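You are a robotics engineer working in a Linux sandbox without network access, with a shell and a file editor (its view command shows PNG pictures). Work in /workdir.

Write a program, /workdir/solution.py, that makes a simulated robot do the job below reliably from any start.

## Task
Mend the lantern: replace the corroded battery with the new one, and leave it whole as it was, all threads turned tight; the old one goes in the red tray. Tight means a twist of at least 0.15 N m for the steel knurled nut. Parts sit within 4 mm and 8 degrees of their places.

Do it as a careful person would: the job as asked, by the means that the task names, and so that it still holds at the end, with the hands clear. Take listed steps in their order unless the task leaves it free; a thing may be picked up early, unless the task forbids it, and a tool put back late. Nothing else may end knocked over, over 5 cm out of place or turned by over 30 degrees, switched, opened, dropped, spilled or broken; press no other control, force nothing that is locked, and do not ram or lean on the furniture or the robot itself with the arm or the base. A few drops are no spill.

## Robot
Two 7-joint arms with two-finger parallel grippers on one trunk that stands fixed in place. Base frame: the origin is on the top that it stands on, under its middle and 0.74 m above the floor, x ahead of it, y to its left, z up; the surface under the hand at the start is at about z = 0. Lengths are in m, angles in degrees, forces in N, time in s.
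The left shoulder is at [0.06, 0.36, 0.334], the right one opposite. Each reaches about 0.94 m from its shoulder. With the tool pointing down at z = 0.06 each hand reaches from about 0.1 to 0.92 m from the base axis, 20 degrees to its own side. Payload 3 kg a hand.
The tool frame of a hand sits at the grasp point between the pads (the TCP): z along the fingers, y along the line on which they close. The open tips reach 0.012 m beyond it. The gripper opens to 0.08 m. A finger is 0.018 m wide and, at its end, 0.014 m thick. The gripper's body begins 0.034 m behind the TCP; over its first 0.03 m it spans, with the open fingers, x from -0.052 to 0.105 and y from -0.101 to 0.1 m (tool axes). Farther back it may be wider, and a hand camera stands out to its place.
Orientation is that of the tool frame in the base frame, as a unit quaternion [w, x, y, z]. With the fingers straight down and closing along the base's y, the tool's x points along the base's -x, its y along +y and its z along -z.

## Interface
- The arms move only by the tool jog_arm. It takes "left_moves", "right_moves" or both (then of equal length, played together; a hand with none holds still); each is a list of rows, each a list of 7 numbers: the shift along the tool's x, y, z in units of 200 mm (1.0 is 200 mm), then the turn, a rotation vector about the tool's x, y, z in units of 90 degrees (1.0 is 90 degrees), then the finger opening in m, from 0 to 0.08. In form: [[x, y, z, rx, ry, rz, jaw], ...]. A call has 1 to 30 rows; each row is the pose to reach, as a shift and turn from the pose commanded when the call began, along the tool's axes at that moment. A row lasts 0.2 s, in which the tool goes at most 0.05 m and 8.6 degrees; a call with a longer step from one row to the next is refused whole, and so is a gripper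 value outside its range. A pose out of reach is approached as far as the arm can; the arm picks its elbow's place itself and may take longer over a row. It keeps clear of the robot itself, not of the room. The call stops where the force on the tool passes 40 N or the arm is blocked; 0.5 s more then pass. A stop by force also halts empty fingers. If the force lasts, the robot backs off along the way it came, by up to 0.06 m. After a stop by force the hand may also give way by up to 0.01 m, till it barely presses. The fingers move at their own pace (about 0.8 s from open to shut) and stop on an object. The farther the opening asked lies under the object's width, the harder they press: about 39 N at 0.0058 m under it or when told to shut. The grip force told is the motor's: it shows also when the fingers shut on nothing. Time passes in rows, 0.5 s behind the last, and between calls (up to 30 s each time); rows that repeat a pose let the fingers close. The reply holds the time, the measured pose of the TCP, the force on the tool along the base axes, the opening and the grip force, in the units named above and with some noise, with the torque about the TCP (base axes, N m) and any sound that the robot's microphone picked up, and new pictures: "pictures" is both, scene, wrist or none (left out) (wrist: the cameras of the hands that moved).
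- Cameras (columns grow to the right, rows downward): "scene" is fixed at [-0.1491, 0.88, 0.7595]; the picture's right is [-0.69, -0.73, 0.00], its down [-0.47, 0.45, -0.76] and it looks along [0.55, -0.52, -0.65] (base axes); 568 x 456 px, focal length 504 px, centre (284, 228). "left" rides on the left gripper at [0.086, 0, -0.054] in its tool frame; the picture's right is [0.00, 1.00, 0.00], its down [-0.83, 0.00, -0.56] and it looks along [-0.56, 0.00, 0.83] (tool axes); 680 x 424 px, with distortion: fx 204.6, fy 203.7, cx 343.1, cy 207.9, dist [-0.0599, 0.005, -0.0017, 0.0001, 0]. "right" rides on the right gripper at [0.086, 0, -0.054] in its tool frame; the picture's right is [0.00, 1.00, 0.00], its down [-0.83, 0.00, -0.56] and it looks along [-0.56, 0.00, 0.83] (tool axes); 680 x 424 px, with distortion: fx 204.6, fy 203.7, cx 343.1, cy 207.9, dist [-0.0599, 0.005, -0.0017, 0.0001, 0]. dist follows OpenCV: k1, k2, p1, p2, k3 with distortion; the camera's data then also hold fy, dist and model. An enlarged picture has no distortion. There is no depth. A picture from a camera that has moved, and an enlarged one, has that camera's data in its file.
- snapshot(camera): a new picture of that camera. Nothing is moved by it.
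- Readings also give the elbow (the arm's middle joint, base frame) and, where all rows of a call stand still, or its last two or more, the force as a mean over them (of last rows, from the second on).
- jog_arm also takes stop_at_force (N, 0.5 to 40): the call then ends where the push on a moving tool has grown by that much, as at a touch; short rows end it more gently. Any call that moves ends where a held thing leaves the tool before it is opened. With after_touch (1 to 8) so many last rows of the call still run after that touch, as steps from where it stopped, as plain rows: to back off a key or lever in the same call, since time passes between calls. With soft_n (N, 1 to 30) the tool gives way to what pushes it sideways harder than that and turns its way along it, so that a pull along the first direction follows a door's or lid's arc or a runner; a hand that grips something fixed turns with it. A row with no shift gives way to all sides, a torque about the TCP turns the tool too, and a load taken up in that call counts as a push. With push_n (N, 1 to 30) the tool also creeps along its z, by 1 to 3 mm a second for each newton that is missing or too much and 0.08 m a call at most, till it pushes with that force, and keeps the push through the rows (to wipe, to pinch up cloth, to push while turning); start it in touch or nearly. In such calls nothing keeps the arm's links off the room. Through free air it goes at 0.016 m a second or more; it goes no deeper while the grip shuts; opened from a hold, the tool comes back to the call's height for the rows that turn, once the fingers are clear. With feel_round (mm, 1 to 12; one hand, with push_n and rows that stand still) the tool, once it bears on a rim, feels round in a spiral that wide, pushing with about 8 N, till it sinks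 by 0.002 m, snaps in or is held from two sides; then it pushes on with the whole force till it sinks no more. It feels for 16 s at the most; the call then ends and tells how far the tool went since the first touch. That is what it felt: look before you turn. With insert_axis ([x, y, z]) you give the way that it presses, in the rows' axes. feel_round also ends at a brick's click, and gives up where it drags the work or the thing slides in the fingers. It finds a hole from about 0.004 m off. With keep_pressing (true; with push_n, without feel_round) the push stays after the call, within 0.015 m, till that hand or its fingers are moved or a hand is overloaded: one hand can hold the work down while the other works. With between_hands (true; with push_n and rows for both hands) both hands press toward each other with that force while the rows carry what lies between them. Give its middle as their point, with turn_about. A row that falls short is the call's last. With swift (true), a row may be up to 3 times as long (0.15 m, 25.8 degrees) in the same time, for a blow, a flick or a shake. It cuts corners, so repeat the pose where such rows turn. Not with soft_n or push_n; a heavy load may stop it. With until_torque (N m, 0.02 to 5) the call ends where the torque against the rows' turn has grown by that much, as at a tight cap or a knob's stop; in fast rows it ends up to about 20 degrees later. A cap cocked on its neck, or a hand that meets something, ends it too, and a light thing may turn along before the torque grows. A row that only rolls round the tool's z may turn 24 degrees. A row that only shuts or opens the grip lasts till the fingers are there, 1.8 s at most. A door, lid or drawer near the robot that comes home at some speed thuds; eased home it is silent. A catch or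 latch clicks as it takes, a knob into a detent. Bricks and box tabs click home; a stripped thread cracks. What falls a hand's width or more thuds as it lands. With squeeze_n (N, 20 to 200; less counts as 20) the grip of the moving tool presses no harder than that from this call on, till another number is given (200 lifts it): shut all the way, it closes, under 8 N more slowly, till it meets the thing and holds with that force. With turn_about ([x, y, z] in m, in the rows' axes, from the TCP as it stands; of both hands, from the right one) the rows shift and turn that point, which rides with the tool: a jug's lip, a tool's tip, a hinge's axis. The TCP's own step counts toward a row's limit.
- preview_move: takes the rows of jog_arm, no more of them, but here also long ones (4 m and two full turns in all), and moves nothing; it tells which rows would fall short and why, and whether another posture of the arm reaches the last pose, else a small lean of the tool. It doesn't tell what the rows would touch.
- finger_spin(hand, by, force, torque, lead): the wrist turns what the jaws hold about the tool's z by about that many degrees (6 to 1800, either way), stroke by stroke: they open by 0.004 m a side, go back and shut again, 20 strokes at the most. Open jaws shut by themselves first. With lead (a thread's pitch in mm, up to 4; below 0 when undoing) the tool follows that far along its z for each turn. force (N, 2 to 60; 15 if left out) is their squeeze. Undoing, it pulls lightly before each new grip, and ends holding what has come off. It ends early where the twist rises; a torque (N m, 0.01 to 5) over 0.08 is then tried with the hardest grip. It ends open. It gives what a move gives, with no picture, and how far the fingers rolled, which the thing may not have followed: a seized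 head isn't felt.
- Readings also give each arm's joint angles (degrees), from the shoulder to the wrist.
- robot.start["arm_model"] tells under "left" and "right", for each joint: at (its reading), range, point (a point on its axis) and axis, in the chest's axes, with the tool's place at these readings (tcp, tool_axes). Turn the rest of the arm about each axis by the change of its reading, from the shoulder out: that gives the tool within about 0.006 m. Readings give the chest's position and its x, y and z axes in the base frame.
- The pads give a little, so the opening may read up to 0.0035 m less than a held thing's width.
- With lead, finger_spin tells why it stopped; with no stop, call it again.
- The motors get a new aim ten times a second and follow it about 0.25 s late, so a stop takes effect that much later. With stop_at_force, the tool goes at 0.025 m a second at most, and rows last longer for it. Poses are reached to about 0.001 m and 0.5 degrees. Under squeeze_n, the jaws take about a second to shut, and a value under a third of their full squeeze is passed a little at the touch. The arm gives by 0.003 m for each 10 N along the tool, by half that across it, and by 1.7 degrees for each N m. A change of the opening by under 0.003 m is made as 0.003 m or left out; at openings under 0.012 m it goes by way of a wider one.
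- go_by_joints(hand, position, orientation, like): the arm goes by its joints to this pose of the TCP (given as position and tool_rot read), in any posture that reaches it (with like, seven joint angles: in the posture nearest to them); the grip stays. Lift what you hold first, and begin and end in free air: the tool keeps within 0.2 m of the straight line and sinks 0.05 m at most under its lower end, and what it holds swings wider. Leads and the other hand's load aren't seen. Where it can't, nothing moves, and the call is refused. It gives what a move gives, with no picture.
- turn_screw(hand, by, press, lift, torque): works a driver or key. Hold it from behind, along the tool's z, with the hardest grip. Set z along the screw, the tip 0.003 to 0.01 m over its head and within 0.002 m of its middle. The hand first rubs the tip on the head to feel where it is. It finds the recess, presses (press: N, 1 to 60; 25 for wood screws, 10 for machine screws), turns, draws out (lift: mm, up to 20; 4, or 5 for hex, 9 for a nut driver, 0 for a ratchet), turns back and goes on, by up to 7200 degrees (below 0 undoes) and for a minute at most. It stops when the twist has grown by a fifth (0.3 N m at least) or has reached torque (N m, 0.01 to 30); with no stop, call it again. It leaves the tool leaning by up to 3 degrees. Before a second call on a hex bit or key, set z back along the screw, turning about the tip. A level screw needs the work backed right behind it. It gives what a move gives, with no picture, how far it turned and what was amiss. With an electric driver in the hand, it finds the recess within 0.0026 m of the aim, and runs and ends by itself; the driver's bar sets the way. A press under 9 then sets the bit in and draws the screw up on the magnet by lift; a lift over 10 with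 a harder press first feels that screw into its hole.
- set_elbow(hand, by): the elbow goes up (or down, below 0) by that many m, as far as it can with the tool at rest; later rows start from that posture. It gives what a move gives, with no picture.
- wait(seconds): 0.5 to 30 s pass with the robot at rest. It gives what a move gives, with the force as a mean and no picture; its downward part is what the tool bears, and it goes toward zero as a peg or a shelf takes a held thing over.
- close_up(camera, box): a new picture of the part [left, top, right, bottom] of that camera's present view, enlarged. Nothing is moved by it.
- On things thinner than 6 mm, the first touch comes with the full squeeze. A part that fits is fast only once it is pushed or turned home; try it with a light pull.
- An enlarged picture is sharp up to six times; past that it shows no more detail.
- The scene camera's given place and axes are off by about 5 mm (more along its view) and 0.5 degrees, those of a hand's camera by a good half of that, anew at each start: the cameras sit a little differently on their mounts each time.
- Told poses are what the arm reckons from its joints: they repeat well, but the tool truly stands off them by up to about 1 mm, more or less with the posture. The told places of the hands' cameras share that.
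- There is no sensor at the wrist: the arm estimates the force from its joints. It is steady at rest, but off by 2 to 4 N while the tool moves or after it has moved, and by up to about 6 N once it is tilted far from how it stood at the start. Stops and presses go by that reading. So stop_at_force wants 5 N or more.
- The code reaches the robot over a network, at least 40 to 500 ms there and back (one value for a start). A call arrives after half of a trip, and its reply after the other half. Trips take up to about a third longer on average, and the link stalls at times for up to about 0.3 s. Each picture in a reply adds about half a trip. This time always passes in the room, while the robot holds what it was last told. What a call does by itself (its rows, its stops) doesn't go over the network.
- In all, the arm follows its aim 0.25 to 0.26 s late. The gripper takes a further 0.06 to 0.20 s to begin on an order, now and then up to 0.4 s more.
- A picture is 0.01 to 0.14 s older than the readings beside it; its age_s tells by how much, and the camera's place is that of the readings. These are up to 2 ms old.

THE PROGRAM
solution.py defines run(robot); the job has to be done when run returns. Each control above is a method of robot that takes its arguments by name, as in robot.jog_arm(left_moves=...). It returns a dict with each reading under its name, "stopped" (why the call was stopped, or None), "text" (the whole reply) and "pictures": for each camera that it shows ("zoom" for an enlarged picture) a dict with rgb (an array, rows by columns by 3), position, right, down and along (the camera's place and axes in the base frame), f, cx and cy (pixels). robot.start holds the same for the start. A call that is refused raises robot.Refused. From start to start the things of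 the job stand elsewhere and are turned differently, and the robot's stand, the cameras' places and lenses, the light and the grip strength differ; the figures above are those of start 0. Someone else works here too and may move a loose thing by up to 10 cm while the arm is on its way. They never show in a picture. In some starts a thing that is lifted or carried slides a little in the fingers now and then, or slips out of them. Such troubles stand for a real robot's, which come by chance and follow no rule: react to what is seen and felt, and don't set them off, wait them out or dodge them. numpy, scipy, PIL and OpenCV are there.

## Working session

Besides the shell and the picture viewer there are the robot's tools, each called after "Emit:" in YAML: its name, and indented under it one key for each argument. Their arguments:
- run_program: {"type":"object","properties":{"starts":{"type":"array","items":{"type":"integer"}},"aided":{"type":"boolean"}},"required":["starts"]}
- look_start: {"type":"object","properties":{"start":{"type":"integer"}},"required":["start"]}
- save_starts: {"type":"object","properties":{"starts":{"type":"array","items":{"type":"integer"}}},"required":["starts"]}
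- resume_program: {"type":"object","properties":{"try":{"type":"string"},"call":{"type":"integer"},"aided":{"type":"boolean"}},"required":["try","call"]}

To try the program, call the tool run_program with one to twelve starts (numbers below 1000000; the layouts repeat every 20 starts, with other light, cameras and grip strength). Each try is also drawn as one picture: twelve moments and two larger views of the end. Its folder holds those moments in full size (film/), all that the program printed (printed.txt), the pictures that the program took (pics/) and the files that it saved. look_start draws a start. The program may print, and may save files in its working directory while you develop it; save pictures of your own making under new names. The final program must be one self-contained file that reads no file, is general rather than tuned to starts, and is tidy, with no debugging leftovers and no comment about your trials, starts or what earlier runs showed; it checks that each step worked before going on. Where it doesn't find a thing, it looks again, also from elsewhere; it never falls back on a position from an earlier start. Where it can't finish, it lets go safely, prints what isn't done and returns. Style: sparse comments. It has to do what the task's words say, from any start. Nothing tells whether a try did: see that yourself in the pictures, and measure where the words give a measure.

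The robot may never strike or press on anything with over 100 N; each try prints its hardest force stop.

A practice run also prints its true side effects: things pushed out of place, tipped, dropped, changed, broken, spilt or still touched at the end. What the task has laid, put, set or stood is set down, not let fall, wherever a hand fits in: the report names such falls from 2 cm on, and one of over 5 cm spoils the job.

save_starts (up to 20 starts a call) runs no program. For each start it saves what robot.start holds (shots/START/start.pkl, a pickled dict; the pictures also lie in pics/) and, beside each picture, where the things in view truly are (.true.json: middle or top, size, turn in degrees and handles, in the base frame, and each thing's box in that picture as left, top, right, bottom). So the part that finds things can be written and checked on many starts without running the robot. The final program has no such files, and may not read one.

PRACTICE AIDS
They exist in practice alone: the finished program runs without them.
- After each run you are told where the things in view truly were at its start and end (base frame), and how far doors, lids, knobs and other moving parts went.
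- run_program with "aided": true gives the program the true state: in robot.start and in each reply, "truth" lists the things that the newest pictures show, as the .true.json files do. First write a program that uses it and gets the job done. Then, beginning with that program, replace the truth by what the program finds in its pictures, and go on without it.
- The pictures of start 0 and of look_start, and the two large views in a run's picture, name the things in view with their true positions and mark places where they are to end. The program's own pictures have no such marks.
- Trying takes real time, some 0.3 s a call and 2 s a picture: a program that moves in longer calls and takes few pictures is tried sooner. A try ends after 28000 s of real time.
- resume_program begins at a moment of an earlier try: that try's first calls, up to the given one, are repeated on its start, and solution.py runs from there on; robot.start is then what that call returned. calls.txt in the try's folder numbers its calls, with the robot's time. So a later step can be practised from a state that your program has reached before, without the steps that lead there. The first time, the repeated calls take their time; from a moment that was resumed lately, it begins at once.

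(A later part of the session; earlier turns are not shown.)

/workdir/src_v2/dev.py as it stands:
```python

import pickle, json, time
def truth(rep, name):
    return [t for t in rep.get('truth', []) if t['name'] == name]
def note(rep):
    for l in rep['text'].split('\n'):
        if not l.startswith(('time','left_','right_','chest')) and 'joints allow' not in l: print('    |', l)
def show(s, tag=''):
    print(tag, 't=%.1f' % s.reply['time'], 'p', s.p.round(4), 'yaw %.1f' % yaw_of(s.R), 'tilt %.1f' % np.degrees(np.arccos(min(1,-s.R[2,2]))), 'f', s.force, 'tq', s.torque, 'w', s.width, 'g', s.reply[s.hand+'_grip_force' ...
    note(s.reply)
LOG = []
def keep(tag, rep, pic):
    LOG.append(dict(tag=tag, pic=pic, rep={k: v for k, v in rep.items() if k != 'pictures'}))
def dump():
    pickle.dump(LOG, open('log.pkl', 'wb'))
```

```bash
cd /workdir && cat src/bench.py src/plan.py
```

```text
class Bench:
    """Heights of all that stands on the bench, carved from where the pictures show its bare top."""
    CELL, LEVEL, LEVELS = 0.005, 0.01, 28

    def __init__(self, views, shoulder, chest, known):
        self.cells = grid(shoulder[:2] + [0.3, 0.0], (0.36, 0.55), self.CELL, 0.0)
        self.height = np.full(self.cells.shape[:2], self.LEVELS * self.LEVEL, np.float32)
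        for z in np.arange(self.LEVELS)[::-1] * self.LEVEL:
            self.height[np.max([lookup(v.bare, v.project(self.cells + UP * z)) for v in views], 0) > 0.55] = z
        explained = np.max([self.cover(*thing) for thing in known], 0) > 0
        near = ndimage.binary_dilation(explained, iterations=14)
        explained[near] |= ~np.any([v.unhidden(self.cells[near], known) for v in views], 0)
        self.height[ndimage.distance_transform_edt(~explained) < 4] = 0
        for column, radius, height in ((shoulder, 0.11, 0.01), (shoulder, 0.075, 0.28), (chest, 0.09, 0.08)):
            self.height[np.linalg.norm((self.cells - column)[..., :2], axis=2) < radius] = height

    def index(self, points):
        ij = np.round((points[..., :2] - self.cells[0, 0, :2]) / self.CELL).astype(int)
        return tuple(np.moveaxis(np.clip(ij, 0, np.array(self.height.shape) - 1), -1, 0))

    def cover(self, shape, pose):
        height = np.zeros_like(self.height)
        for _, points in shape.pieces:
            corners = pose.place(points / 1000)
            piece = np.zeros_like(height)
            outline = cv2.convexHull(np.stack(self.index(corners)[::-1], -1).astype(np.int32))
            cv2.fillConvexPoly(piece, outline, float(corners[:, 2].max()))
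            height = np.maximum(height, piece)
        return height

    def is_open(self, points):
        return ndimage.minimum_filter(self.height, 7)[self.index(points)] < 0.015

    def room(self, things):
        """A function that tells how near a set of points comes to anything as high as they."""
        height = np.max([self.height, *[self.cover(*thing) for thing in things]], 0)
        layers = [(height <= max(z - 0.002, 0)).astype(np.uint8) for z in np.arange(0, 0.3, 0.0025)]
        gaps = (np.minimum([cv2.distanceTransform(layer, cv2.DIST_L2, 5) for layer in layers], 40) - 0.5) * self.CELL

        def gap(points):
            level = np.clip(points[..., 2] / 0.0025, 0, len(layers) - 1).astype(int)
            return gaps[(level, *self.index(points))].min(-1)
        return gap


def cramp(room):
    return np.where(room < 0.003, np.inf, 1000 * np.maximum(0.03 - room, 0) ** 2)


def cheapest(options, finish):
    """Options are (cost, ...), and finish gives (further cost, ...) for one; returns the least sum with what goes with it."""
    best = (np.inf,)
    for cost, *option in sorted(options, key=itemgetter(0)):
        if cost >= best[0]:
            break
        further, *result = finish(*option)
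        best = min(best, (cost + further, *result), key=itemgetter(0))
    return best


def best_of(costs, poses):
    return (costs.min(), poses[costs.argmin()]) if len(costs) else (np.inf, None)


def chosen(best, complaint):
    if best[0] == np.inf:
        raise Trouble(complaint)
    return best[1] if len(best) == 2 else best[1:]


class Scene:
    """What is known of the things, and the choice of places and grips with room for the arm."""

    def __init__(self, arm):
        self.arm, self.bench, self.failed = arm, None, []
        sides = [(0, 90), (90, 90), (0, 180)]
        self.body = Part('lantern', BODY)
        self.body.grips = [Grip(UP * 0.162, down(90, pitch), 0.016, pitch / 5000, 0.022) for pitch in range(25, 46, 5)]
        self.old, self.new = (
            Part(name, BATTERY, 360, (0, 0.005), Grip(UP * 0.0995, down(0), 0.047), sides,
                 [('x', 47, (0, 0, 50), (0, 15, 42)), ('y', 47, (0, 0, 50), (15, 0, 42))])
            for name in ('corroded battery', 'new battery'))
        self.bridge = Part('contact bridge', BRIDGE, 180, (0, 0.105), Grip(UP * 0.0145, down(0), 0.0194), sides,
                           [('y', 19.4, (0, 0, 6), (38, 0, 6)), ('z', 12, (0, 0, 6), (38, 4, 0))])
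        self.hood = Part('hood', HOOD, 180, (0, 0.078), Grip(UP * 0.04, down(0), 0.058), sides,
                         [('y', 58, (0, 0, 23.5), (44, 0, 15)), ('z', 47, (0, 0, 23.5), (46, 22, 0))])
        self.handle = Part('handle', HANDLE, 180, (0, 0.125), Grip(UP * 0.038, down(90), 0.016),
                           [(0, 140), (58.5, 87), (-58.5, 87), (0, 180)],
                           [('x', 16, (0, 0, 37), (0, 30, 0)), ('y', 23.7, (0, 0, 3), (42, 0, 0))])
        self.nuts = [Part('nut', NUT, 20, (x * STUD / 1000, 0.131), Grip(UP * 0.016, down(0), 0.0215, play=0.0075),
                          [(0, 90), (0, 180)], [('y', 21.5, (0, 0, 7.5), (0, 0, 3.5)), ('z', 14, (0, 0, 7), (0, 0, 0))]) for x in (-1, 1)]
        self.tray = Part('red tray', TRAY, 90)
        self.mounted = [self.old, self.bridge, self.hood, self.handle, *self.nuts]
        self.parts = [self.body, *self.mounted, self.new, self.tray]
        self.whole = joined(self.body, self.hood, self.handle, *self.nuts)

    def things(self, *without):
        return [(HOLLOW_TRAY if part is self.tray else part.shape, part.pose)
                for part in self.parts if part.pose and part not in without]

    def put_lantern(self, pose):
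        for part in self.mounted:
            part.pose = pose @ (self.body.pose.inverse() @ part.pose if part.pose else part.seat)
        self.body.pose = pose

    def put(self, part, pose):
        if part is self.body:
            self.put_lantern(pose)
        else:
            part.pose = max(part.alike(pose), key=lambda alike: np.vdot(alike.R, (part.pose or pose).R))

    def seat(self, part):
        return (self.body.pose @ part.seat).raised(part.proud)

    def seated(self, part):
        off = self.seat(part).inverse() @ part.pose
        return part in self.mounted and np.linalg.norm(off.p) < 0.0035 and off.R[2, 2] > 0.998

    def in_tray(self, part):
        return np.abs(self.tray.pose.local(part.middle)[:2]).max() < 0.045

    def room(self, *without):
        return self.bench.room(self.things(*without))

    def handy(self, p):
        """Whether the arm works there without stretching low or coming close to the trunk."""
        away = p - self.arm.shoulder
        return (p[..., 1] > 0.08) & (heading(away) > -50) & (np.linalg.norm(away[..., :2], axis=-1) < 0.5)

    def effort(self, gap, tool, opening, spare=0.004):
        """The cost of bringing the tool there: cramped, unhandy, where it failed before, or out of reach."""
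        way = (tool, tool.backed(HOVER))
        cost = cramp(np.min([gap(self.arm.underside(pose, opening)) for pose in way], 0))
        cost += ~self.handy(tool.p)
        for other in self.failed:
            cost += (np.linalg.norm(tool.p - other.p, axis=-1) < 0.03) & (np.sum(tool.R * other.R, (-1, -2)) > 2.9)
        return np.where(np.all([self.arm.reaches(pose, spare) for pose in way], 0), cost, np.inf)

    def spots(self, gap, places, yaws, cloud, tools):
        """The poses on the places that have room for a cloud of points and for the tool's poses with it, and their costs."""
        spots = every(places[gap(places[:, None]) > 0.01], [turn('z', yaw) for yaw in yaws])
        spots = spots[np.all([self.arm.reaches(spots @ tool) for tool, _ in tools], 0)]
        costs = cramp(gap(spots.place(cloud)) - 0.004)
        for tool, opening in tools:
            spots, costs = spots[costs < np.inf], costs[costs < np.inf]
            costs = np.maximum(costs, self.effort(gap, spots @ tool, opening, 0.008))
        return spots[costs < np.inf], costs[costs < np.inf]

    def parking(self, part, hold, opening):
        """The part's pose as it is let go and as it then lies: near the lantern, and nearer to its plain grip."""
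        gap = self.bench.room([*self.things(part), (FILLING, self.tray.pose)])
        places = self.bench.cells[::3, ::3]
        places = places[self.handy(places)]

        def lay(release, rest, takings):
            spots, costs = self.spots(gap, places, range(0, 360, 20), rest.place(part.shape.cloud), [(release @ hold, opening)])
            costs += 3 * np.sum((spots.p - self.body.pose.p) ** 2, 1) - 0.003 * np.sum((spots @ release).R * part.pose.R, (1, 2))
            cost, *spot = cheapest(takings, lambda grip: best_of(
                costs + self.effort(gap, spots @ rest @ grip, grip.opening, 0.008), spots))
            return cost - takings[0][0], *[pose @ way for pose in spot for way in (release, rest)]

        options = []
        for rest in part.rests:
            takings = part.choice(rest)
            options += [(cost + takings[0][0], release, rest, takings) for cost, release in part.releases(rest, hold, opening)]
        return chosen(cheapest(options, lay), f'no free place for the {part.name}')

    def best_grip(self, part):
        """The grip that leads soonest to the plain one, if any is in reach; a nut is taken to stand as suits that grip."""
        gap, poses = self.room(part), part.alike(part.pose) if part in self.nuts else [part.pose]

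        def finish(pose, grip):
            return self.effort(gap, pose @ grip, grip.opening) + (pose @ grip).apart(self.arm.tool)[1] / 20000, pose, grip
        cost, *choice = cheapest([(cost, pose, grip) for pose in poses for cost, grip in part.takings(pose)], finish)
        if cost < np.inf:
            part.pose, grip = choice
            return grip

    def way_out(self, part):
        """Where the shut fingers bear on a part, and the shift that drags it to where it can be taken."""
        gap, top = self.room(part), part.shape.from_above(part.pose)[0]
        point = top[np.linalg.norm((top - part.middle)[:, :2], axis=1).argmin()]
        tools = every([point], [down(yaw, pitch) for yaw in range(0, 360, 15) for pitch in range(-40, 31, 10)]).backed(0.012)
        leans = 1 + tools.R[:, 2, 2]
        shifts = np.array([turn('z', yaw)[:, 0] * length for yaw in range(0, 360, 15) for length in (0.06, 0.09, 0.13)])
        way = [every(part.pose.p + k * shifts, [part.pose.R]) for k in (0.25, 0.5, 0.75, 1)]
        costs = np.min([cost + self.effort(gap, way[-1] @ grip, grip.opening, 0.008) for cost, grip in part.choice(part.pose)], 0)
        costs = np.minimum(costs, 30) + np.sum([np.minimum(cramp(gap(pose.place(part.shape.cloud))), 10) for pose in way], 0)

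        def finish(shift):
            efforts = [self.effort(gap, Pose(tools.p + k * shift, tools.R), 0.0) for k in (0, 0.5, 1)]
            return *best_of(np.max(efforts, 0) + leans, tools), shift
        return chosen(cheapest(zip(costs + np.linalg.norm(shifts, axis=1), shifts), finish), f'the {part.name} is out of reach')

    def lantern_grip(self, *poses):
        gap = self.room(self.body, *self.mounted)
        return chosen(cheapest([(grip.cost, grip) for grip in self.body.grips],
                               lambda grip: (max(self.effort(gap, pose @ grip, grip.opening) for pose in poses), grip)),
                      'no grip on the lantern is in reach')

    def work_place(self, hold):
        """Where the upright hand reaches the whole lantern, with a free way there and room round the new battery."""
        gap, start = self.room(self.body, *self.mounted), self.body.pose
        tools = [(hold, hold.opening)] + [(part.seat @ part.grip, part.grip.opening) for part in (self.old, self.handle)]
        tools += [(nut.seat @ nut.grip.turned(side * STROKE), nut.grip.opening) for nut in self.nuts for side in (-1, 1)]
        places = grid(start.p + [0.08, 0, 0], (0.14, 0.2), 0.01, 0.0).reshape(-1, 3)
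        spots, costs = self.spots(gap, places, start.yaw + np.arange(-60, 61, 10), self.whole.cloud, tools)
        costs += np.linalg.norm(spots.p - start.p, axis=1) + 0.0005 * np.abs(wrap(heading(spots.R[..., 0]) - start.yaw))

        def finish(pose):
            way = np.array([gap((tool @ hold.inverse()).place(self.whole.cloud))
                            for tool in self.arm.steps([start @ hold, pose @ hold], 0.015)]).clip(0.003)
            beside = np.linalg.norm((pose.place(BODY.cloud) - self.new.pose.p)[:, :2], axis=1).min()
            return np.mean(cramp(way)) + cramp(2 * way.min()) + 3 * (way.min() == 0.003) + 50 * max(0.12 - beside, 0) ** 2, pose
        return chosen(cheapest([(costs[k], spots[k]) for k in costs.argsort()[:600]], finish),
                      'no free place to work on the lantern')

    def tray_place(self, hold):
        """The old battery's pose as it is let go in the tray, leaning no more than reach demands, and as it then stands."""
        gap = self.room(self.old)
        places = every(self.tray.pose.place(grid((0, 0), (0.02, 0.02), 0.01, 0.004).reshape(-1, 3)), [np.eye(3)])
        outward = turn('z', heading(self.tray.pose.p - self.arm.shoulder))[:, 1]

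        def finish(lean, yaw):
            release = BATTERY.lying(spin(outward * np.radians(lean)) @ turn('z', yaw))
            cost, place = best_of(self.effort(gap, places @ release @ hold, self.old.grip.opening, 0.008)
                                + np.linalg.norm(places.p - self.tray.pose.p, axis=1), places)
            return cost, place @ release, place @ standing(*release.p[:2], 0, yaw)
        return chosen(cheapest([(0.01 * lean + 0.0001 * abs(wrap(yaw - self.old.pose.yaw)), lean, yaw)
                                for lean, yaw in product(range(0, 17, 2), range(0, 360, 15))], finish),
                      'the tray is out of reach')
```

```bash
cd /workdir && cat src/look.py
```

```text
class Watcher(Scene):
    """Keeps the scene up to date with the left hand's camera."""
    HIGH = 0.33

    def __init__(self, robot):
        super().__init__(Arm(robot, 'left'))
        self.robot, self.lens, self.missing = robot, Lens(), []
        self.wide = View(robot.start['pictures']['left'], self.lens)
        self.eye = self.arm.tool.inverse() @ self.wide.told
        self.foot = self.arm.shoulder * [1, 1, 0]
        self.area = self.foot + [0.2, 0.05, 0]

    def picture(self, *things):
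        """The hand camera's view, enlarged on the things if any are given."""
        hand = [(hand_shape(self.arm.width), self.arm.tool)]
        if not things:
            return View(self.robot.snapshot(camera='left')['pictures']['left'], self.lens, hand)
        self.wide.told, size = self.arm.tool @ self.eye, self.wide.size
        uv = np.clip(self.wide.project(np.vstack([pose.place(shape.corners) for shape, pose in things])), 0, size)
        half = size * np.clip(np.max((np.ptp(uv, axis=0) + 40) / size), 0.2, 0.95) / 2
        middle = np.clip((uv.min(0) + uv.max(0)) / 2, half, size - half)
        box = np.concatenate([middle - half, middle + half]).round().astype(int).tolist()
        return View(self.robot.close_up(camera='left', box=box)['pictures']['zoom'], self.lens, hand)

    def clear_right_arm(self):
        Arm(self.robot, 'right').go(Pose([0.36, -0.42, 0.42], down(0)), arc=True)

    def rise(self):
        self.arm.go(self.arm.aim.at_least(self.HIGH))

    def look_from(self, tool, *things):
        self.arm.go(self.arm.aim.at_least(self.HIGH), tool, arc=True)
        return self.picture(*things)

    def lose(self, part):
        self.missing.append(part)
        raise Trouble(f'the {part.name} is not where it was')

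    def survey(self):
        stands = ((0.28, 0.22, 30, 25), (0.3, -0.06, -15, 25), (0.3, -0.3, 50, 0), (0.48, 0.04, -175, 0), (0.3, 0.33, -100, 0))
        views = [self.look_from(Pose(self.foot + [x, y, self.HIGH], down(yaw, pitch))) for x, y, yaw, pitch in stands]
        ground = grid(self.area + [0.04, 0, 0], (0.15, 0.3), 0.005, 0.0)
        self.lens.cast = np.nanmedian([lookup(chroma(v.smooth), v.project(ground), np.nan) for v in views], (0, 1, 2)) - BENCH
        for part in (self.body, self.new, self.tray):
            if not self.accept(part, self.candidates(part, views[:2], self.area, (0.2, 0.33), part.rests[:1]), 0.4):
                self.find(part)
            elif part is self.body:
                self.put_lantern(fit(self.whole, part.pose, views, reach=0.006, calibrate=True)[0])
        self.bench = Bench(views, self.arm.shoulder, self.robot.start['chest position'], self.things())

    def looks_of(self, part):
        """The part's shape with all that is mounted on it, and the other things."""
        along = [self.body, *self.mounted] if part is self.body else [part]
        return joined(*along) if along[1:] else part.shape, self.things(*along)

    def candidates(self, part, views, centre, half, rests):
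        shape, others = self.looks_of(part)
        guesses = [(score - 0.1 * k, guess) for rest in rests for k, (score, guess)
                   in enumerate(search(shape, rest, views, centre, half, others, part.period, self.bench))]
        return sorted((judge(shape, guess, views, others) for _, guess in sorted(guesses, key=itemgetter(0))[-7:]),
                      key=itemgetter(0), reverse=True)

    def accept(self, part, candidates, least):
        _, share, pose = candidates[0] if candidates else (0, 0, None)
        if share > least:
            self.put(part, pose)
        return share > least

    def look_round(self, centre, thing):
        views = []
        for yaw in heading(centre - self.foot) + np.array([-170, -50, 70]):
            away = (centre - self.foot - turn('z', yaw)[:, 0] * 0.07) * [1, 1, 0]
            away *= np.clip(1, 0.3 / np.linalg.norm(away), min(0.6 / np.linalg.norm(away), 0.48 / max(away[0], 0.1)))
            views.append(self.look_from(Pose(self.foot + away + UP * self.HIGH, down(yaw)), thing))
        return views

    def examine(self, part, guess):
        """The ways a part may lie that seems to be at the guess, from close views."""
        shape = self.looks_of(part)[0]
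        place = guess.place(shape.middle)
        return self.candidates(part, self.look_round(place, (shape, guess)), place, (0.025, 0.025), part.rests)

    def find(self, part):
        """Look for a part from above, ever farther round its last place. False: its colours show, but it lies askew."""
        centre = part.middle * [1, 1, 0] if part.pose else self.area
        for half in (0.13, 0.2, 0.35):
            views = self.look_round(centre, (Shape([('casing', box(half * 1000, half * 1000, (0, 100)))]), Pose(centre)))
            tried, unclear = [], []
            for _, _, guess in self.candidates(part, views, centre, (half, half), part.rests):
                place = guess.place(part.shape.middle)
                if len(tried) < 3 and all(np.linalg.norm(place - other) > 0.03 for other in tried):
                    tried.append(place)
                    found = self.examine(part, guess)
                    if self.accept(part, found, 0.45):
                        return True
                    unclear += [(score, share, pose) for score, share, pose in found[:1]
                                if score > 0.55 * share and pose.place(part.shape.corners)[:, 2].min() < 0.006]
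            if part not in (self.body, self.tray) and self.accept(part, unclear, 0.0):
                return False
        raise Trouble(f'the {part.name} is nowhere to be seen')

    def watch(self):
        """Notice if the bare bench shows where a thing should stand."""
        view = self.picture()
        for part in (self.new, self.tray, self.hood):
            if part not in self.mounted and part.stands:
                points = part.shape.from_above(part.pose)[0]
                shown = view.inside(view.project(points)) & view.unhidden(points, self.things(part))
                if shown.mean() > 0.5 and lookup(view.bare, view.project(points[shown])).mean() > 0.5:
                    self.lose(part)

    def fit_lantern(self, view, *guesses):
        shell = [part for part in (self.hood, self.handle) if part in self.mounted]
        shape = joined(self.body, *shell) if shell else BODY
        others = self.things(self.body, *shell)
        guesses = guesses or (self.body.pose, aligned(shape, self.body.pose, [view], others))
        pose, share = best_fit(shape, guesses, view, others=others)
        if share < 0.35:
            self.lose(self.body)
        self.put_lantern(pose)

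    def see(self, part):
        """Measure the part's place anew, from near by."""
        on_lantern = part is self.body or part in self.mounted
        view = self.picture((part.shape, part.pose), *[(BODY, self.body.pose)] * on_lantern)
        if on_lantern:
            self.fit_lantern(view)
        if part is not self.body:
            others = self.things(part)
            pose, share = best_fit(part.shape, (part.pose, aligned(part.shape, part.pose, [view], others)), view, others=others)
            if share < 0.4:
                self.lose(part)
            self.put(part, pose)
        if part is self.new and part.pose.R[2, 2] > 0.9:
            part.pose = max((part.pose @ standing(0, 0, 0, yaw) for yaw in range(0, 360, 90)),
                            key=lambda pose: likeness(BATTERY.from_above(pose), [view])[0])

    def see_on_studs(self, part):
        """Whether a part that fell is on the lantern, at its seat or stuck above it."""
        seat = self.seat(part)
        view = self.picture((part.shape, seat), (BODY, self.body.pose))
        guesses = [seat.raised(height) for height in np.arange(0, min(STUD_TOP - seat.p[2], 0.075) + 0.004, 0.006)]
        pose, share = best_fit(part.shape, guesses, view, STUCK, self.things(part))
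        if share > 0.45:
            part.pose = pose
        return share > 0.45
```

```bash
cd /workdir && cat src/job.py
```

```text
class Job(Watcher):
    def __init__(self, robot):
        super().__init__(robot)
        self.held = self.grip = self.hold = self.sighted = self.goal = self.home = None
        self.tight = []

    def travel(self, goal):
        """Up, across and down to the goal, high enough to pass over everything."""
        start, cloud = self.arm.aim, hand_points(self.arm.jaw)
        if self.held:
            cloud = np.vstack([cloud, self.hold.place(self.held.shape.cloud)])
        gap = self.room(self.held)

        def room(tool, sag=0.0):
            return gap(np.vstack([self.arm.underside(tool, self.arm.jaw), tool.place(cloud)]) - UP * sag)

        wanted = np.clip(min(room(start), room(goal)), 0.012, 0.025)
        lowest = min(start.p[2], goal.p[2])
        if np.linalg.norm((goal.p - start.p)[:2]) > 0.04:
            lowest = max(lowest, 0.115 - (cloud @ goal.R[2]).min())
        for z in np.arange(lowest, max(lowest, 0.42) + 0.001, 0.01):
            way = [start.at_least(z), goal.at_least(z)]
            if min(room(tool, 0.015) for tool in self.arm.steps(way, 0.015, arc=True)) >= wanted:
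                break
        self.arm.go(*way, arc=True)
        if self.arm.go(goal, arc=True, stop_at_force=15):
            raise Trouble('the hand met something on its way')
        if self.held:
            self.held.pose = self.arm.tool @ self.hold

    def calibrate(self):
        views = []
        for yaw, z in ((-90, 0.25), (0, 0.21), (90, 0.25), (180, 0.22)):
            self.travel(self.body.pose @ Pose([0, 0, z], down(yaw)))
            views.append(self.picture((self.whole, self.body.pose)))
            if yaw == -90:
                self.fit_lantern(views[0])
        self.put_lantern(fit(self.whole, self.body.pose, views, calibrate=True)[0])

    def approach(self, part, grip):
        self.grip, self.arm.jaw, self.goal = grip, grip.opening, part.pose @ grip
        self.travel(self.goal.backed(HOVER))
        self.see(part)
        tool = part.pose @ grip
        if tool.apart(self.goal)[1] > 20:
            raise Trouble(f'the {part.name} stands turned')
        self.arm.go(tool.backed(HOVER - 0.015))
        if self.arm.go(tool, step=0.004, stop_at_force=7):
            raise Trouble(f'the hand met something at the {part.name}')

    def close_on(self, part):
        self.arm.grip(0.0)
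        if not self.holding():
            raise Trouble(f'no grip on the {part.name}')

    def holding(self):
        return self.arm.jaw == 0 and -0.005 < self.arm.width - self.grip.width < 0.003

    def take(self, part):
        self.close_on(part)
        off = (part.pose @ self.grip).local(self.arm.tool.p)
        self.held, self.hold = part, Pose(-off * [1, 0, 1]) @ self.grip.inverse()

    def sight(self):
        """Note how the part looks in the fingers, to tell later how far it slid."""
        view = self.picture((self.held.shape, self.held.pose))
        tool = view.told @ self.eye.inverse()
        doubt = np.kron(np.eye(2), tool.R) @ np.diag([0.003, 0.001, 0.003, 0.01, 0.02, 0.01])
        self.sighted = tool.inverse() @ fit(self.held.shape, tool @ self.hold, [view], doubt, self.things(self.held))[0]

    def see_hold(self):
        """Correct the hold for a slide, and measure the lantern in the same picture."""
        part, pose = self.held, self.arm.tool @ self.hold
        view = self.picture((part.shape, pose), (BODY, self.body.pose))
        tool = view.told @ self.eye.inverse()
        before = tool @ self.sighted
        now, share = best_fit(part.shape, [before.raised(-drop) for drop in (0, 0.004, 0.008, 0.012)], view, SLID,
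                              self.things(part), 0.003)
        if share < 0.45:
            raise Trouble(f'the {part.name} has shifted in the fingers')
        slide = Pose((now.p - before.p) @ tool.R)
        self.hold, self.sighted = slide @ self.hold, slide @ self.sighted
        part.pose = tool @ self.hold
        self.fit_lantern(view)

    def lower(self, tool, force=6):
        """Down till the load bears; returns by how much the tool stays above its goal."""
        self.arm.go(tool.raised(-0.004), step=0.0025, stop_at_force=force)
        return self.arm.tool.p[2] - tool.p[2]

    def open(self):
        self.held = None
        self.arm.grip(self.grip.opening)

    def let_go(self, part):
        self.open()
        self.arm.go(self.arm.aim.backed(HOVER), step=0.02)
        self.see(part)

    def carry_lantern(self, home=False):
        """By its handle and just off the bench: to where the upright hand reaches it, or home again."""
        self.approach(self.body, self.lantern_grip(self.body.pose, *[self.home] * home))
        self.watch()
        self.home = self.home or self.body.pose
        goal = self.home if home else self.work_place(self.grip)
        self.take(self.body)
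        self.arm.go(self.arm.aim.raised(0.011), step=0.004)
        self.arm.go((goal @ self.grip).raised(0.011), step=0.012)
        self.lower(goal @ self.grip)
        self.put_lantern(goal)
        self.let_go(self.body)

    def at_nut(self, nut, angle=0.0):
        return (standing(*nut.pose.p[:2], self.seat(nut).p[2], self.body.pose.yaw) @ nut.grip).turned(angle)

    def wind(self, nut, degrees):
        nut.slack = min(nut.slack + degrees, THREAD)
        nut.pose = standing(*nut.pose.p[:2], self.seat(nut).p[2], self.body.pose.yaw)

    def follow(self, nut, angles):
        """See how far the lantern has turned about the nut; the angles are guesses."""
        pivot, before = Pose(nut.pose.p), self.body.pose
        self.fit_lantern(self.picture((BODY, before), (HANDLE, self.handle.pose)),
                         *[pivot.turned(angle) @ pivot.inverse() @ before for angle in angles])
        return wrap(self.body.pose.yaw - before.yaw)

    def spin_nut(self, nut, sign, strokes):
        """Quick strokes on a nut that runs free; a sign above 0 undoes."""
        self.arm.go(self.at_nut(nut, -sign * STROKE), jaw=nut.grip.opening)
        rows, swing = [], sign * np.linspace(-STROKE, STROKE, 5)
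        for _ in range(strokes):
            for angle in swing:
                rows.append((self.at_nut(nut, angle), 0.0))
                self.wind(nut, sign * GAIN / len(swing))
            rows += [(self.at_nut(nut, angle), nut.grip.opening) for angle in swing[::-1]]
        self.arm.jog(rows)
        self.follow(nut, (0, 6 * sign))

    def wrench(self, nut, sign, steps):
        """A slow stroke that presses the lantern to the bench, whose friction then sets the twist.

        Returns whether the nut took the lantern along under the full push.
        """
        self.arm.go(self.at_nut(nut, -sign * STROKE), jaw=nut.grip.opening)
        self.close_on(nut)
        height, firm = self.arm.tool.p[2], False
        self.arm.go(self.arm.aim.raised(-PUSH), step=0.0015, pressing=True)
        self.follow(nut, (0,))
        for _ in range(steps):
            self.arm.go(self.arm.aim.turned(sign * 10), pressing=True)
            followed = self.follow(nut, (0, 5 * sign, 10 * sign))
            self.wind(nut, sign * 10 - followed)
            sunk = height - self.arm.tool.p[2] > 0.003
            firm = sign * followed > 5 and self.arm.load > 17 and not sunk
            if sunk or sign * followed > 5:
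                break
        self.arm.go(self.arm.aim.raised(PUSH - 0.001), step=0.004, pressing=True)
        self.open()
        return firm

    def unscrew(self, nut):
        nut.pose = Pose(nut.pose.p, self.body.pose.R)
        self.approach(nut, nut.grip)
        if nut.slack < 30 and self.wrench(nut, 1, 4) and self.wrench(nut, 1, 4):
            raise Trouble('a nut is seized')
        for _ in range(16):
            if nut.slack >= THREAD:
                self.arm.go(self.at_nut(nut))
                self.take(nut)
                if not self.arm.go(self.arm.aim.raised(0.006), step=0.001, stop_at_force=6):
                    return
                self.open()
            self.spin_nut(nut, 1, 3)
        raise Trouble('a nut does not come off')

    def screw_on(self, nut):
        while nut.slack > GAIN:
            self.spin_nut(nut, -1, int(min(3, nut.slack // GAIN)))
        while nut.slack > -720:
            if self.wrench(nut, -1, 8):
                nut.slack = 0
                self.tight.append(nut)
                self.arm.go(self.at_nut(nut))
                return
        nut.slack = THREAD
        raise Trouble('a nut does not turn tight')

    def take_off(self, part):
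        if part in self.nuts:
            self.unscrew(part)
        else:
            self.approach(part, part.grip)
            self.take(part)
        self.mounted.remove(part)
        self.arm.go(self.arm.aim.raised(CLEAR - (self.arm.aim @ self.hold).p[2]), step=0.006)
        part.pose = self.arm.tool @ self.hold
        self.watch()

    def set_down(self, release, rest):
        part, self.goal = self.held, release @ self.hold.inverse()
        self.travel(self.goal.raised(0.04))
        if part is self.old and self.in_tray(part):
            self.see(self.tray)
        if not -0.004 < self.lower(self.goal) < 0.024:
            raise Trouble(f'the {part.name} does not reach the bench')
        part.pose = rest
        self.let_go(part)

    def park(self):
        self.set_down(*self.parking(self.held, self.hold.inverse(), self.grip.opening))

    def lift(self, part, grip):
        self.approach(part, grip)
        self.take(part)
        if grip is part.grip:
            self.sight()
        self.arm.go(self.arm.aim.raised(0.02), step=0.006)

    def drag(self, part):
        """Draw a part that cannot be taken into the open, under the finger tips."""
        self.goal, shift = self.way_out(part)
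        self.arm.jaw = 0.0
        self.travel(self.goal.backed(HOVER))
        self.missing.append(part)
        if self.arm.go(self.goal.backed(-0.01), step=0.0025, stop_at_force=6):
            part.pose = Pose(shift) @ part.pose
            self.arm.go(self.arm.aim, self.arm.aim, self.arm.aim, Pose(shift) @ self.arm.aim, step=0.005, push_n=10)
        raise Trouble(f'the {part.name} could not be taken as it lay')

    def set_right(self, part):
        """Take the part and set it down anew, till it stands on the bench where the plain grip reaches it."""
        for _ in range(6):
            grip = self.best_grip(part)
            if grip is part.grip and part.stands:
                return
            if not grip:
                self.drag(part)
            self.lift(part, grip)
            self.park()
            if grip is not part.grip and not self.accept(part, self.examine(part, part.pose), 0.45):
                self.lose(part)
        raise Trouble(f'the {part.name} does not come to stand')

    def pick_up(self, part):
        self.set_right(part)
        self.lift(part, part.grip)

    def put_on(self, part):
        """Over the studs and down; where it catches on an edge, feel round for the way in."""
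        def at(height, shift=np.zeros(3)):
            return self.seat(part).raised(height) @ Pose(shift) @ self.hold.inverse()

        clear = CLEAR - self.seat(part).p[2]
        self.travel(at(clear + 0.022) if part in self.nuts else at(clear) @ Pose([-0.045, 0, 0]))
        self.see_hold()
        self.arm.go(at(clear))
        left = self.lower(at(0))
        for k, shift in enumerate([np.zeros(3), *PROBES]):
            if left < 0.0025:
                break
            self.arm.go(self.arm.aim.raised(0.003))
            if k == 0:
                self.see_hold()
            self.arm.go(at(self.arm.aim.p[2] - at(0).p[2], shift))
            left = self.lower(at(0, shift), 9)
        if abs(left) > 0.0035:
            raise Trouble(f'the {part.name} does not go home')
        part.pose = self.seat(part)
        self.mounted.append(part)

    def remove(self, part):
        if part in self.mounted:
            self.take_off(part)
            self.park()
        else:
            self.set_right(part)

    def discard(self, part):
        while part in self.mounted or not self.in_tray(part):
            (self.take_off if part in self.mounted else self.pick_up)(part)
            self.set_down(*self.tray_place(self.hold.inverse()))

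    def refit(self, part):
        if part in self.mounted and not self.seated(part):
            self.remove(part)
        if part not in self.mounted:
            self.pick_up(part)
            self.put_on(part)
            self.open()
        else:
            self.approach(part, part.grip)
        if part in self.nuts and part not in self.tight:
            self.screw_on(part)
        self.let_go(part)
        if not self.seated(part):
            raise Trouble(f'the {part.name} is off its place')

    def free_hand(self):
        """Set down what the hand still holds, and leave the things."""
        part = self.held
        if part and part not in self.mounted:
            pose = self.arm.tool @ self.hold
            if part is self.body:
                self.put_lantern(standing(*pose.p[:2], 0, pose.yaw))
            else:
                part.pose = pose
            if not self.holding():
                self.missing.append(part)
            elif part is self.body:
                self.lower(part.pose @ self.hold.inverse())
            else:
                return self.park()
        self.held = None
        self.arm.go(self.arm.tool, pressing=True)
        self.arm.grip(max(self.arm.jaw, min(self.arm.width + 0.008, 0.08)))
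        with suppress(Trouble):
            self.arm.go(self.arm.aim.backed(0.04), step=0.01)

    def recover(self):
        self.free_hand()
        while self.missing:
            part = self.missing[0]
            if part in self.mounted:
                self.mounted.remove(part)
            if part not in (self.body, self.tray) and np.linalg.norm((part.pose.p - self.seat(part).p)[:2]) < 0.06:
                self.arm.jaw = part.grip.opening
                self.travel(self.seat(part).raised(HOVER).at_least(CLEAR - 0.05) @ part.grip)
                if self.see_on_studs(part):
                    self.mounted.append(part)
            if part not in self.mounted and not self.find(part):
                self.drag(part)
            self.missing = [other for other in self.missing if other is not part]

    def persist(self, step, *args):
        for attempt in range(9, -1, -1):
            try:
                if attempt < 9:
                    self.recover()
                return step(*args)
            except (Trouble, self.robot.Refused) as trouble:
                self.failed += [self.goal] * bool(self.goal)
                self.goal = None
                if not attempt:
                    raise Trouble(trouble)

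    def steps(self):
        return [('clear the right arm away', self.clear_right_arm), ('find the things', self.survey),
                ('bring the lantern in reach', self.carry_lantern), ('measure the lantern', self.calibrate),
                *[(f'take off the {part.name}', self.remove, part) for part in (*self.nuts, self.handle, self.hood, self.bridge)],
                ('put the corroded battery in the tray', self.discard, self.old),
                *[(f'fit the {part.name}', self.refit, part)
                  for part in (self.new, self.bridge, self.hood, self.handle, *self.nuts[::-1])],
                ('stand the lantern back', self.carry_lantern, True), ('lift the hand clear', self.rise)]


def run(robot):
    job = Job(robot)
    steps = job.steps()
    try:
        while steps:
            job.persist(*steps[0][1:])
            del steps[0]
    except Trouble as trouble:
        print(f'Stopped: {trouble}. Not done:', '; '.join(step[0] for step in steps))
        with suppress(Trouble, robot.Refused):
            job.free_hand()
```

```bash
cd /workdir && cat lost.py dev.py src/trace.py src/x6.py ed.py; ls runs | tr '\n' ' '; nproc
```

```text
from dev import *
def finds(run): return pickle.load(open(f'runs/{run}/finds.pkl','rb'))
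def setup(run,f):
    job=Job(FakeRobot(int(run.split('start')[1]))); job.lens.mount=f['mount'].copy(); job.lens.cast=f['cast']
    for p,q in zip(job.parts,f['poses']): p.pose=Pose(*q) if q else None
    job.mounted=[job.parts[i] for i in f['mounted']]
    V=[View(loadpic(pic_path('runs/'+run,c)),job.lens,[(hand_shape(h[0]),Pose(h[1],h[2]))]) for c,h in zip(f['views'],f['hands'])]
    return job,job.parts[f['part']],V
if __name__=='__main__':
    for s in (101,105,107,112,113,116,117):
        run=f'022_start{s}'; L=open(f'runs/{run}/trace.txt').read().split('\n')
        for i,l in enumerate(L):
            if l.startswith('FAILED') and 'nowhere' in l:
                j=max(k for k in range(i) if L[k].startswith('DROP')); name=L[j].split()[-1]
                call=next(int(x.split()[0][1:]) for x in L[j:] if x.startswith('  #'))
                print(s,L[j],call,[x.strip() for x in L[j:i] if x.startswith('      T') and name in x][:4])
                print('    ',[x.strip()[:200] for x in L[j:i] if 'cands' in x][:2])
import json, pickle, glob, sys, time
for f in ('motion','camera','shape','parts','bench','plan','look','job'): exec(open(f'/workdir/src/{f}.py').read())
from PIL import Image
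np.set_printoptions(precision=4,suppress=True,linewidth=200)
def loadpic(path):
    d=json.load(open(path.replace('.png','.json'))); d['rgb']=np.array(Image.open(path).convert('RGB')); return d
def draw(view, items, others=(), scale=1, crop=None, spacing=3):
    im=cv2.resize(view.rgb.astype(np.uint8),None,fx=scale,fy=scale,interpolation=cv2.INTER_CUBIC)
    allp=[]
    for shape,pose in items:
        P,_,_=shape.outline(pose,view,spacing,[*others,*[i for i in items if i[0] is not shape or i[1] is not pose]])
        uv=(view.project(P)+0.5)*scale-0.5; allp.append(uv)
        for u,v in uv: cv2.circle(im,(int(round(u*8)),int(round(v*8))),4,(0,255,255),-1,cv2.LINE_AA,3)
    if crop:
        a=np.vstack(allp)
        if len(a):
            lo=np.maximum(a.min(0)-crop,0).astype(int); hi=(a.max(0)+crop).astype(int); im=im[lo[1]:hi[1],lo[0]:hi[0]]
    return im
def sheet(ims,out,cols=3,w=600,h=420,labels=None):
    M=np.zeros((h*((len(ims)+cols-1)//cols),w*cols,3),np.uint8)
    for k,im in enumerate(ims):
        s=min(w/im.shape[1],h/im.shape[0]); im=cv2.resize(im,(int(im.shape[1]*s),int(im.shape[0]*s)),interpolation=cv2.INTER_AREA if s<1 else cv2.INTER_CUBIC).copy()
        if labels: cv2.putText(im,str(labels[k]),(3,14),0,0.45,(255,255,0),1,cv2.LINE_AA)
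        M[k//cols*h:k//cols*h+im.shape[0],k%cols*w:k%cols*w+im.shape[1]]=im
    Image.fromarray(M).save(out)
def onto(shape,P):
    d=shape.b-shape.a; t=np.clip(np.einsum('pek,ek->pe',P[:,None]-shape.a,d)/np.sum(d*d,1),0,1)
    Q=shape.a+t[...,None]*d; k=np.argmin(np.sum((Q-P[:,None])**2,2),1); return Q[np.arange(len(P)),k]
def dimfit(make,dims,free,groups,calibrate=True,stages=(0.002,0.002,0.001,0.001,0.0005,0.0005,0,0),sig=3.0):
    """groups: [pose,views,doubt,others]"""
    dims=dict(dims); nd=len(free); mounts=[]
    for g in groups:
        if not any(g[1][0].lens.mount is m for m in mounts): mounts.append(g[1][0].lens.mount)
    for reach in stages:
        S=make(**dims); Sd=[make(**{**dims,k:dims[k]+0.05}) for k in free]
        prior=np.concatenate([np.full(nd,sig)]+[MOUNT if calibrate else np.full(6,1e-9)]*len(mounts)+[g[2] for g in groups]); n=len(prior)
        H=np.eye(n); gr=np.zeros(n); st=[]
        for gi,(pose,views,doubt,others) in enumerate(groups):
            mi=[i for i,m in enumerate(mounts) if m is views[0].lens.mount][0]
            for v in views:
                scale=v.focal[0]/np.linalg.norm(pose.place(S.corners.mean(0))-v.camera().p); span=int(np.clip(reach*scale,2,30))
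                P,ac,ti=S.outline(pose,v,3,others(pose) if callable(others) else others)
                if len(P)<5: continue
                uv=v.project(P); off,w=nearest_edges(v,uv,ac,ti,span); Pl=pose.local(P)
                J=np.zeros((len(P),n))
                for k in range(nd): J[:,k]=np.sum((v.project(pose.place(onto(Sd[k],Pl)))-uv)*ac,1)/0.05
                for k,d in enumerate(np.eye(6)*1e-5):
                    J[:,nd+6*mi+k]=np.sum((v.project(P,d)-uv)*ac,1)*1e5
                    J[:,nd+6*len(mounts)+6*gi+k]=np.sum((v.project(pose.nudged(d).place(Pl))-uv)*ac,1)*1e5
                J*=prior; W=w/(1+(off/(0.35*span))**2)/span
                H+=J.T@(J*W[:,None]); gr+=J.T@(off*W); st.append((round(float(np.mean((w>0)&(abs(off)<1))),2),round(float(np.median(abs(off[w>0]))),2)))
        step=np.linalg.solve(H,gr)*prior
        for k,name in enumerate(free): dims[name]+=step[k]
        for mi,m in enumerate(mounts): m+=step[nd+6*mi:nd+6*mi+6]
        for gi,g in enumerate(groups): o=nd+6*len(mounts)+6*gi; g[0]=g[0].nudged(step[o:o+6])
    sd=np.sqrt(np.diag(np.linalg.inv(H)))*prior
    print({k:(round(float(dims[k]),2),round(float(sd[i]),2)) for i,k in enumerate(free)}); print(st)
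    for m in mounts: print('mount',m)
    for g in groups: print('  pose',g[0].p,round(g[0].yaw,2),round(tilt(g[0]),2))
    return dims
def shape_by(name):
    sc=Scene(None)
    if name in ('WHOLE','LIDDED','HOODED'): return joined(*[sc.body,sc.hood,sc.handle,*sc.nuts][:{'WHOLE':5,'LIDDED':3,'HOODED':2}[name]])
    return globals()[name]
def load_fit(run,f):
    lens=Lens(); lens.mount=f['mount'].copy(); lens.cast=f['cast']
    V=[]
    for c,h in zip(f['views'],f['hands']):
        path=pic_path(run,c)
        V.append(View(loadpic(path),lens,[(hand_shape(h[0]),Pose(h[1],h[2]))]))
    return shape_by(f['shape']),Pose(*f['out']),V,[(shape_by(n),Pose(p,R)) for n,p,R in f['others']]
def show_fits(items,cols=3,hand=False,w=680,h=424):
    ims=[];labels=[]
    for run,call,*k in items:
        run='runs/'+run; F=[f for f in pickle.load(open(run+'/fits.pkl','rb')) if f['call']==call]
        f=F[k[0] if k else -1]; S,P,V,O=load_fit(run,f); v=V[-1]
        im=draw(v,[(S,P)],O,spacing=7)
        if hand:
            hs,hp=v.hidden_by[0]; v.hidden_by=[]
            for u,w_ in v.project(hs.outline(hp,v,7)[0]): cv2.circle(im,(int(u),int(w_)),1,(255,255,0),-1)
        ims.append(im); labels.append(f"{run[5:]} {call} {f['shape']} {f['share']:.2f}")
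    sheet(ims,'v/m.png',cols,w,h,labels)
def pic_path(run,c):
    calls=[int(l.split()[0]) for l in open(run+'/calls.txt') if l.split()[-1] in ('snapshot','close_up')]
    files=sorted((p for p in glob.glob(run+'/pics/*.png') if '/000_' not in p),key=lambda p:int(p.split('/')[-1].split('_')[0]))
    return files[calls.index(c)]
def tilt(p): return np.degrees(np.arccos(np.clip(p.R[2,2],-1,1)))
class FakeRobot:
    def __init__(s,k): s.start=pickle.load(open(f'/workdir/shots/{k%20}/start.pkl','rb'))
def snaps(run): return [int(l.split()[0]) for l in open(run+'/calls.txt') if l.split()[-1]=='snapshot']
def replay_survey(run):
    run='runs/'+run; job=Job(FakeRobot(int(run.split('start')[1])))
    calls=snaps(run)[:3]; it=iter(calls)
    def look_from(tool,*things): return View(loadpic(pic_path(run,next(it))),job.lens,[(hand_shape(0.08),tool)])
    job.look_from=look_from; job.survey(); return job
def map_image(job,things=None,scale=3):
    b=job.bench; h=np.max([b.height,*[b.cover(*t) for t in (job.things() if things is None else things)]],0)
    im=cv2.applyColorMap((np.sqrt(h/0.28)*255).clip(0,255).astype(np.uint8),cv2.COLORMAP_VIRIDIS)[...,::-1]; im[h==0]=235
    im=cv2.resize(im[::-1,::-1].copy(),None,fx=scale,fy=scale,interpolation=cv2.INTER_NEAREST)
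    def px(p): i,j=b.index(np.array([*p[:2],0.])); return (int((h.shape[1]-1-j+.5)*scale),int((h.shape[0]-1-i+.5)*scale))
    cv2.circle(im,px(job.arm.shoulder),int(0.31/b.CELL*scale),(255,0,0),1)
    return im,px


import pickle, json, time, traceback, sys
TR = open('trace.txt', 'w', buffering=1)
QUIET = False
def tr(*a): print(*a, file=TR)
np.set_printoptions(precision=4, suppress=True, linewidth=200)
STATE = dict(n=0, t=0, truth={}, job=None, pic=0, fits=[])
WATCH = ('orange lantern', 'new battery', 'lantern hood', 'lantern handle', 'steel knurled nut', 'red tray', 'corroded', 'contact', 'leaflet', 'red bolt', 'long valve', 'blue gauge')
def tilt_of(R): return np.degrees(np.arccos(np.clip(R[2, 2], -1, 1)))
class Proxy:
    def __init__(s, robot): s._r = robot; s.start = robot.start; s.Refused = robot.Refused
    def __getattr__(s, name):
        f = getattr(s._r, name)
        def call(**kw):
            rep = f(**kw); STATE['n'] += 1; STATE['t'] = rep.get('time', STATE['t'])
            extra = [l for l in rep['text'].split('\n') if not l.startswith(('time', 'left_', 'right_', 'chest')) and 'joints allow' not in l and l.strip()]
            opts = {k: v for k, v in kw.items() if not k.endswith('moves')}
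            if name in ('snapshot', 'close_up'):
                STATE['pic'] = STATE['n']; STATE['last'] = list(rep['pictures'].values())[0]
                tr('  #%d %s' % (STATE['n'], name), opts.get('box', ''))
            elif 'left_position' in rep:
                w, x, y, z = rep['left_tool_rot']; R = Rotation.from_quat([x, y, z, w]).as_matrix()
                tr('  #%d t%.0f %s%d' % (STATE['n'], STATE['t'], name[:3], len(kw.get('left_moves', []))), opts or '', rep['left_position'], 'yaw %.1f tilt %.1f' % (wrap(yaw_of(R)), 180 - tilt_of(R)), 'f', rep['left_ft_force'], 'tz', rep['left_ft_torque'][2], 'w', rep['left_width'], ('STOP ' + str(rep['stopped'])[:60]) if rep['stopped'] else '', ' | '.join(l for l in extra if not l.startswith('stopped')))
            else: tr('  #%d %s' % (STATE['n'], name), ' | '.join(extra))
            if name in ('snapshot', 'close_up'):
                now = {}; STATE.setdefault('alltruth', []).append([t for t in rep.get('truth', []) if 'centre' in t])
                for t in rep.get('truth', []):
                    if any(k in t['name'] for k in WATCH) and 'centre' in t: now.setdefault(t['name'], []).append((*t['centre'], t['yaw'], t['tilt']))
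                    new = [e for e in v if e not in STATE['truth'].get(k, [])[-3:]]
                    if new: tr('      T', k, *new); STATE['truth'][k] = STATE['truth'].get(k, [])[-2:] + new if k in ('leaflet', 'steel knurled nut') else new
            return rep
        return call
def shape_name(shape):
    return next((k for k, v in globals().items() if v is shape), {6: 'HOODED', 11: 'LIDDED', 13: 'WHOLE'}.get(len(shape.pieces), 'OTHER'))
_fit = fit
def note_fit(by, shape, pose, out, share, views, others, calibrate=False):
    tr('    fit', shape_name(shape), by, out.p, 'yaw %.1f tilt %.1f' % (out.yaw, tilt_of(out.R)), 'moved', (1000 * (out.p - pose.p)).round(1), '%.1f' % wrap(out.yaw - pose.yaw), 'share %.2f' % share, ('mount %s' % (views[0].lens.mount * 1000).round(1)) if calibrate else '')
    STATE['fits'].append(dict(call=STATE['n'], by=by, shape=shape_name(shape), start=(pose.p, pose.R), out=(out.p, out.R), share=share, mount=views[0].lens.mount.copy(), cast=views[0].lens.cast.copy(),
                              others=[(shape_name(s), p.p, p.R) for s, p in others], views=[getattr(v, 'call', None) for v in views], hands=[getattr(v, 'hand', None) for v in views]))
def fit(shape, pose, views, *a, **kw):
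    out, share = _fit(shape, pose, views, *a, **kw)
    by = sys._getframe(1).f_code.co_name
    if by not in ('judge', '_best_fit', 'best_fit'): note_fit(by, shape, pose, out, share, views, kw.get('others', a[1] if len(a) > 1 else ()), kw.get('calibrate'))
    return out, share
_best_fit = best_fit
def best_fit(shape, guesses, view, *a, **kw):
    out, share = _best_fit(shape, guesses, view, *a, **kw)
    note_fit(sys._getframe(1).f_code.co_name, shape, guesses[0], out, share, [view], kw.get('others', a[1] if len(a) > 1 else ()))
    return out, share
_cands = Job.candidates
def _c(self, part, views, centre, half, rests):
    t = time.process_time(); out = _cands(self, part, views, centre, half, rests)
    def which(p): return int(np.argmax([r.R[2] @ p.R[2] for r in part.rests]))
    tr('    cands', part.name, 'half', half[0], '%.1fs' % (time.process_time() - t), *['[%.2f %.2f r%d %s]' % (a, b, which(p), (p.place(part.shape.middle) * 1000).round().astype(int)) for a, b, p in out[:4]])
    STATE.setdefault('finds', []).append(dict(call=STATE['n'], part=self.parts.index(part), views=[v.call for v in views], hands=[v.hand for v in views], centre=centre, half=half, mount=self.lens.mount.copy(), cast=self.lens.cast.copy(),
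        poses=[p.pose and (p.pose.p, p.pose.R) for p in self.parts], mounted=[self.parts.index(p) for p in self.mounted], truth=STATE.get('alltruth', [])[-3:]))
    return out
Job.candidates = _c
_best_grip = Job.best_grip
def _bg(self, part):
    t = time.process_time(); g = _best_grip(self, part)
    if not g: return tr('    grip none')
    tool = part.pose @ g
    tr('    grip', part.grips.index(g), (g.p * 1000).round(), 'w', g.width, 'lean %.0f' % (180 - tilt_of(tool.R)), 'effort %.2f' % self.effort(self.room(part), tool, g.opening), 'togo %.1f' % part.to_go[part.grips.index(g)], '%.1fs' % (time.process_time() - t))
    return g
Job.best_grip = _bg
_parking = Job.parking
def _pk(self, part, hold, opening):
    t = time.process_time(); rel, rest = _parking(self, part, hold, opening); tool = rel @ hold
    tr('    parking', rest.p, 'rest', int(np.argmax([r.R[2] @ rest.R[2] for r in part.rests])), 'tip %.0f' % rel.apart(rest)[1], 'lean %.0f' % (180 - tilt_of(tool.R)), 'effort %.2f' % self.effort(self.room(part), tool, opening), '%.1fs' % (time.process_time() - t))
    return rel, rest
Job.parking = _pk
def traced(name):
    f = getattr(Job, name)
    def g(self, *a, **kw):
        if name != 'picture': tr(name.upper(), *[x.name for x in a if isinstance(x, Part)], 't%.0f' % STATE['t'])
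        out = f(self, *a, **kw)
        if name == 'picture': out.call = STATE['n']; out.hand = (self.arm.width, self.arm.tool.p, self.arm.tool.R)
        return out
    setattr(Job, name, g)
for _n in 'wrench picture survey calibrate carry_lantern take_off park pick_up put_on screw_on set_down find recover free_hand see_on_studs remove refit discard examine set_right lift drag'.split():
    if hasattr(Job, _n): traced(_n)
_see_hold = Job.see_hold
def _sh(self):
    before = self.hold
    _see_hold(self)
    tr('    slide', ((self.hold.p - before.p) * 1000).round(1))
Job.see_hold = _sh
_init = Job.__init__
def _i(self, robot): _init(self, robot); STATE['job'] = self
Job.__init__ = _i
_tinit = Exception.__init__
def _t(self, *a): _tinit(self, *a); tr('!!', type(self).__name__, *a); QUIET or print('!! #%d' % STATE['n'], str(a[0])[:60])
Trouble.__init__ = _t
_run = run
def run(robot):
    try: _run(Proxy(robot))
    except Exception: tr(traceback.format_exc()); print(traceback.format_exc()[-600:])
    finally:
        pickle.dump(STATE['fits'], open('fits.pkl', 'wb')); pickle.dump(STATE.get('finds', []), open('finds.pkl', 'wb')); STATE['job'].bench and pickle.dump(STATE['job'].bench.height, open('height.pkl', 'wb')); print('t=%.0f calls=%d' % (STATE['t'], STATE['n']))


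QUIET = True
RNG = np.random.default_rng()
_jog = Arm.jog
SLIPS = []
def _slipjog(self, rows, pressing=False, **options):
    job = STATE['job']; part = job.held
    callers = [sys._getframe(k).f_code.co_name for k in range(1, 5)]
    if part and part is not job.body and 'travel' in callers and not options and len(rows) > 2 and job.grip is part.grip and sum(p is part for p in SLIPS) < 2 and RNG.random() < 0.6:
        high = [k for k, (pose, _) in enumerate(rows) if (pose @ job.hold).p[2] > 0.06]
        if high:
            k = high[int(len(high) * RNG.random() ** 2)]; SLIPS.append(part)
            tr('DROP', part.name, 'row', k, 'of', len(rows), (rows[k][0] @ job.hold).p)
            _jog(self, rows[:k + 1] + [(pose, job.grip.width + 0.008) for pose, _ in (rows + rows[-1:])[k + 1:k + 2]])
            self.grip(0.0)
            raise Trouble('slip')
    return _jog(self, rows, pressing, **options)
Arm.jog = _slipjog
def sub(f, a, b, n=1):
    s=open('/workdir/src/'+f).read(); assert s.count(a)>=1, (f,a); assert n==0 or s.count(a)==n, (f,a,s.count(a)); open('/workdir/src/'+f,'w').write(s.replace(a,b))
def between(f, a, b, new):
    s=open('/workdir/src/'+f).read(); i=s.index(a); j=s.index(b,i) if b else len(s); open('/workdir/src/'+f,'w').write(s[:i]+new+s[j:])
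002_start0 003_start0 004_start0 005_start0 006_start0 007_start0 008_start0 009_start0 010_start0 011_start1 011_start14 011_start15 011_start17 011_start18 011_start19 011_start2 011_start5 011_start8 011_start9 012_start0 012_start1 012_start15 012_start8 013_start1 014_start0 014_start1 014_start8 015_start0 015_start1 015_start8 016_start0 016_start2 016_start3 016_start4 016_start5 016_start6 016_start7 016_start9 017_start5 018_start5 019_start1 019_start3 020_start0 020_start10 020_start11 020_start12 020_start13 020_start14 020_start15 020_start2 020_start4 020_start6 020_start8 020_start9 021_start12 022_start101 022_start103 022_start105 022_start107 022_start112 022_start113 022_start116 022_start117 023_start0 024_start120 024_start121 024_start122 024_start123 024_start124 024_start125 024_start126 024_start127 024_start128 024_start129 024_start130 024_start131 025_start132 025_start133 025_start134 025_start135 025_start136 025_start137 2
```

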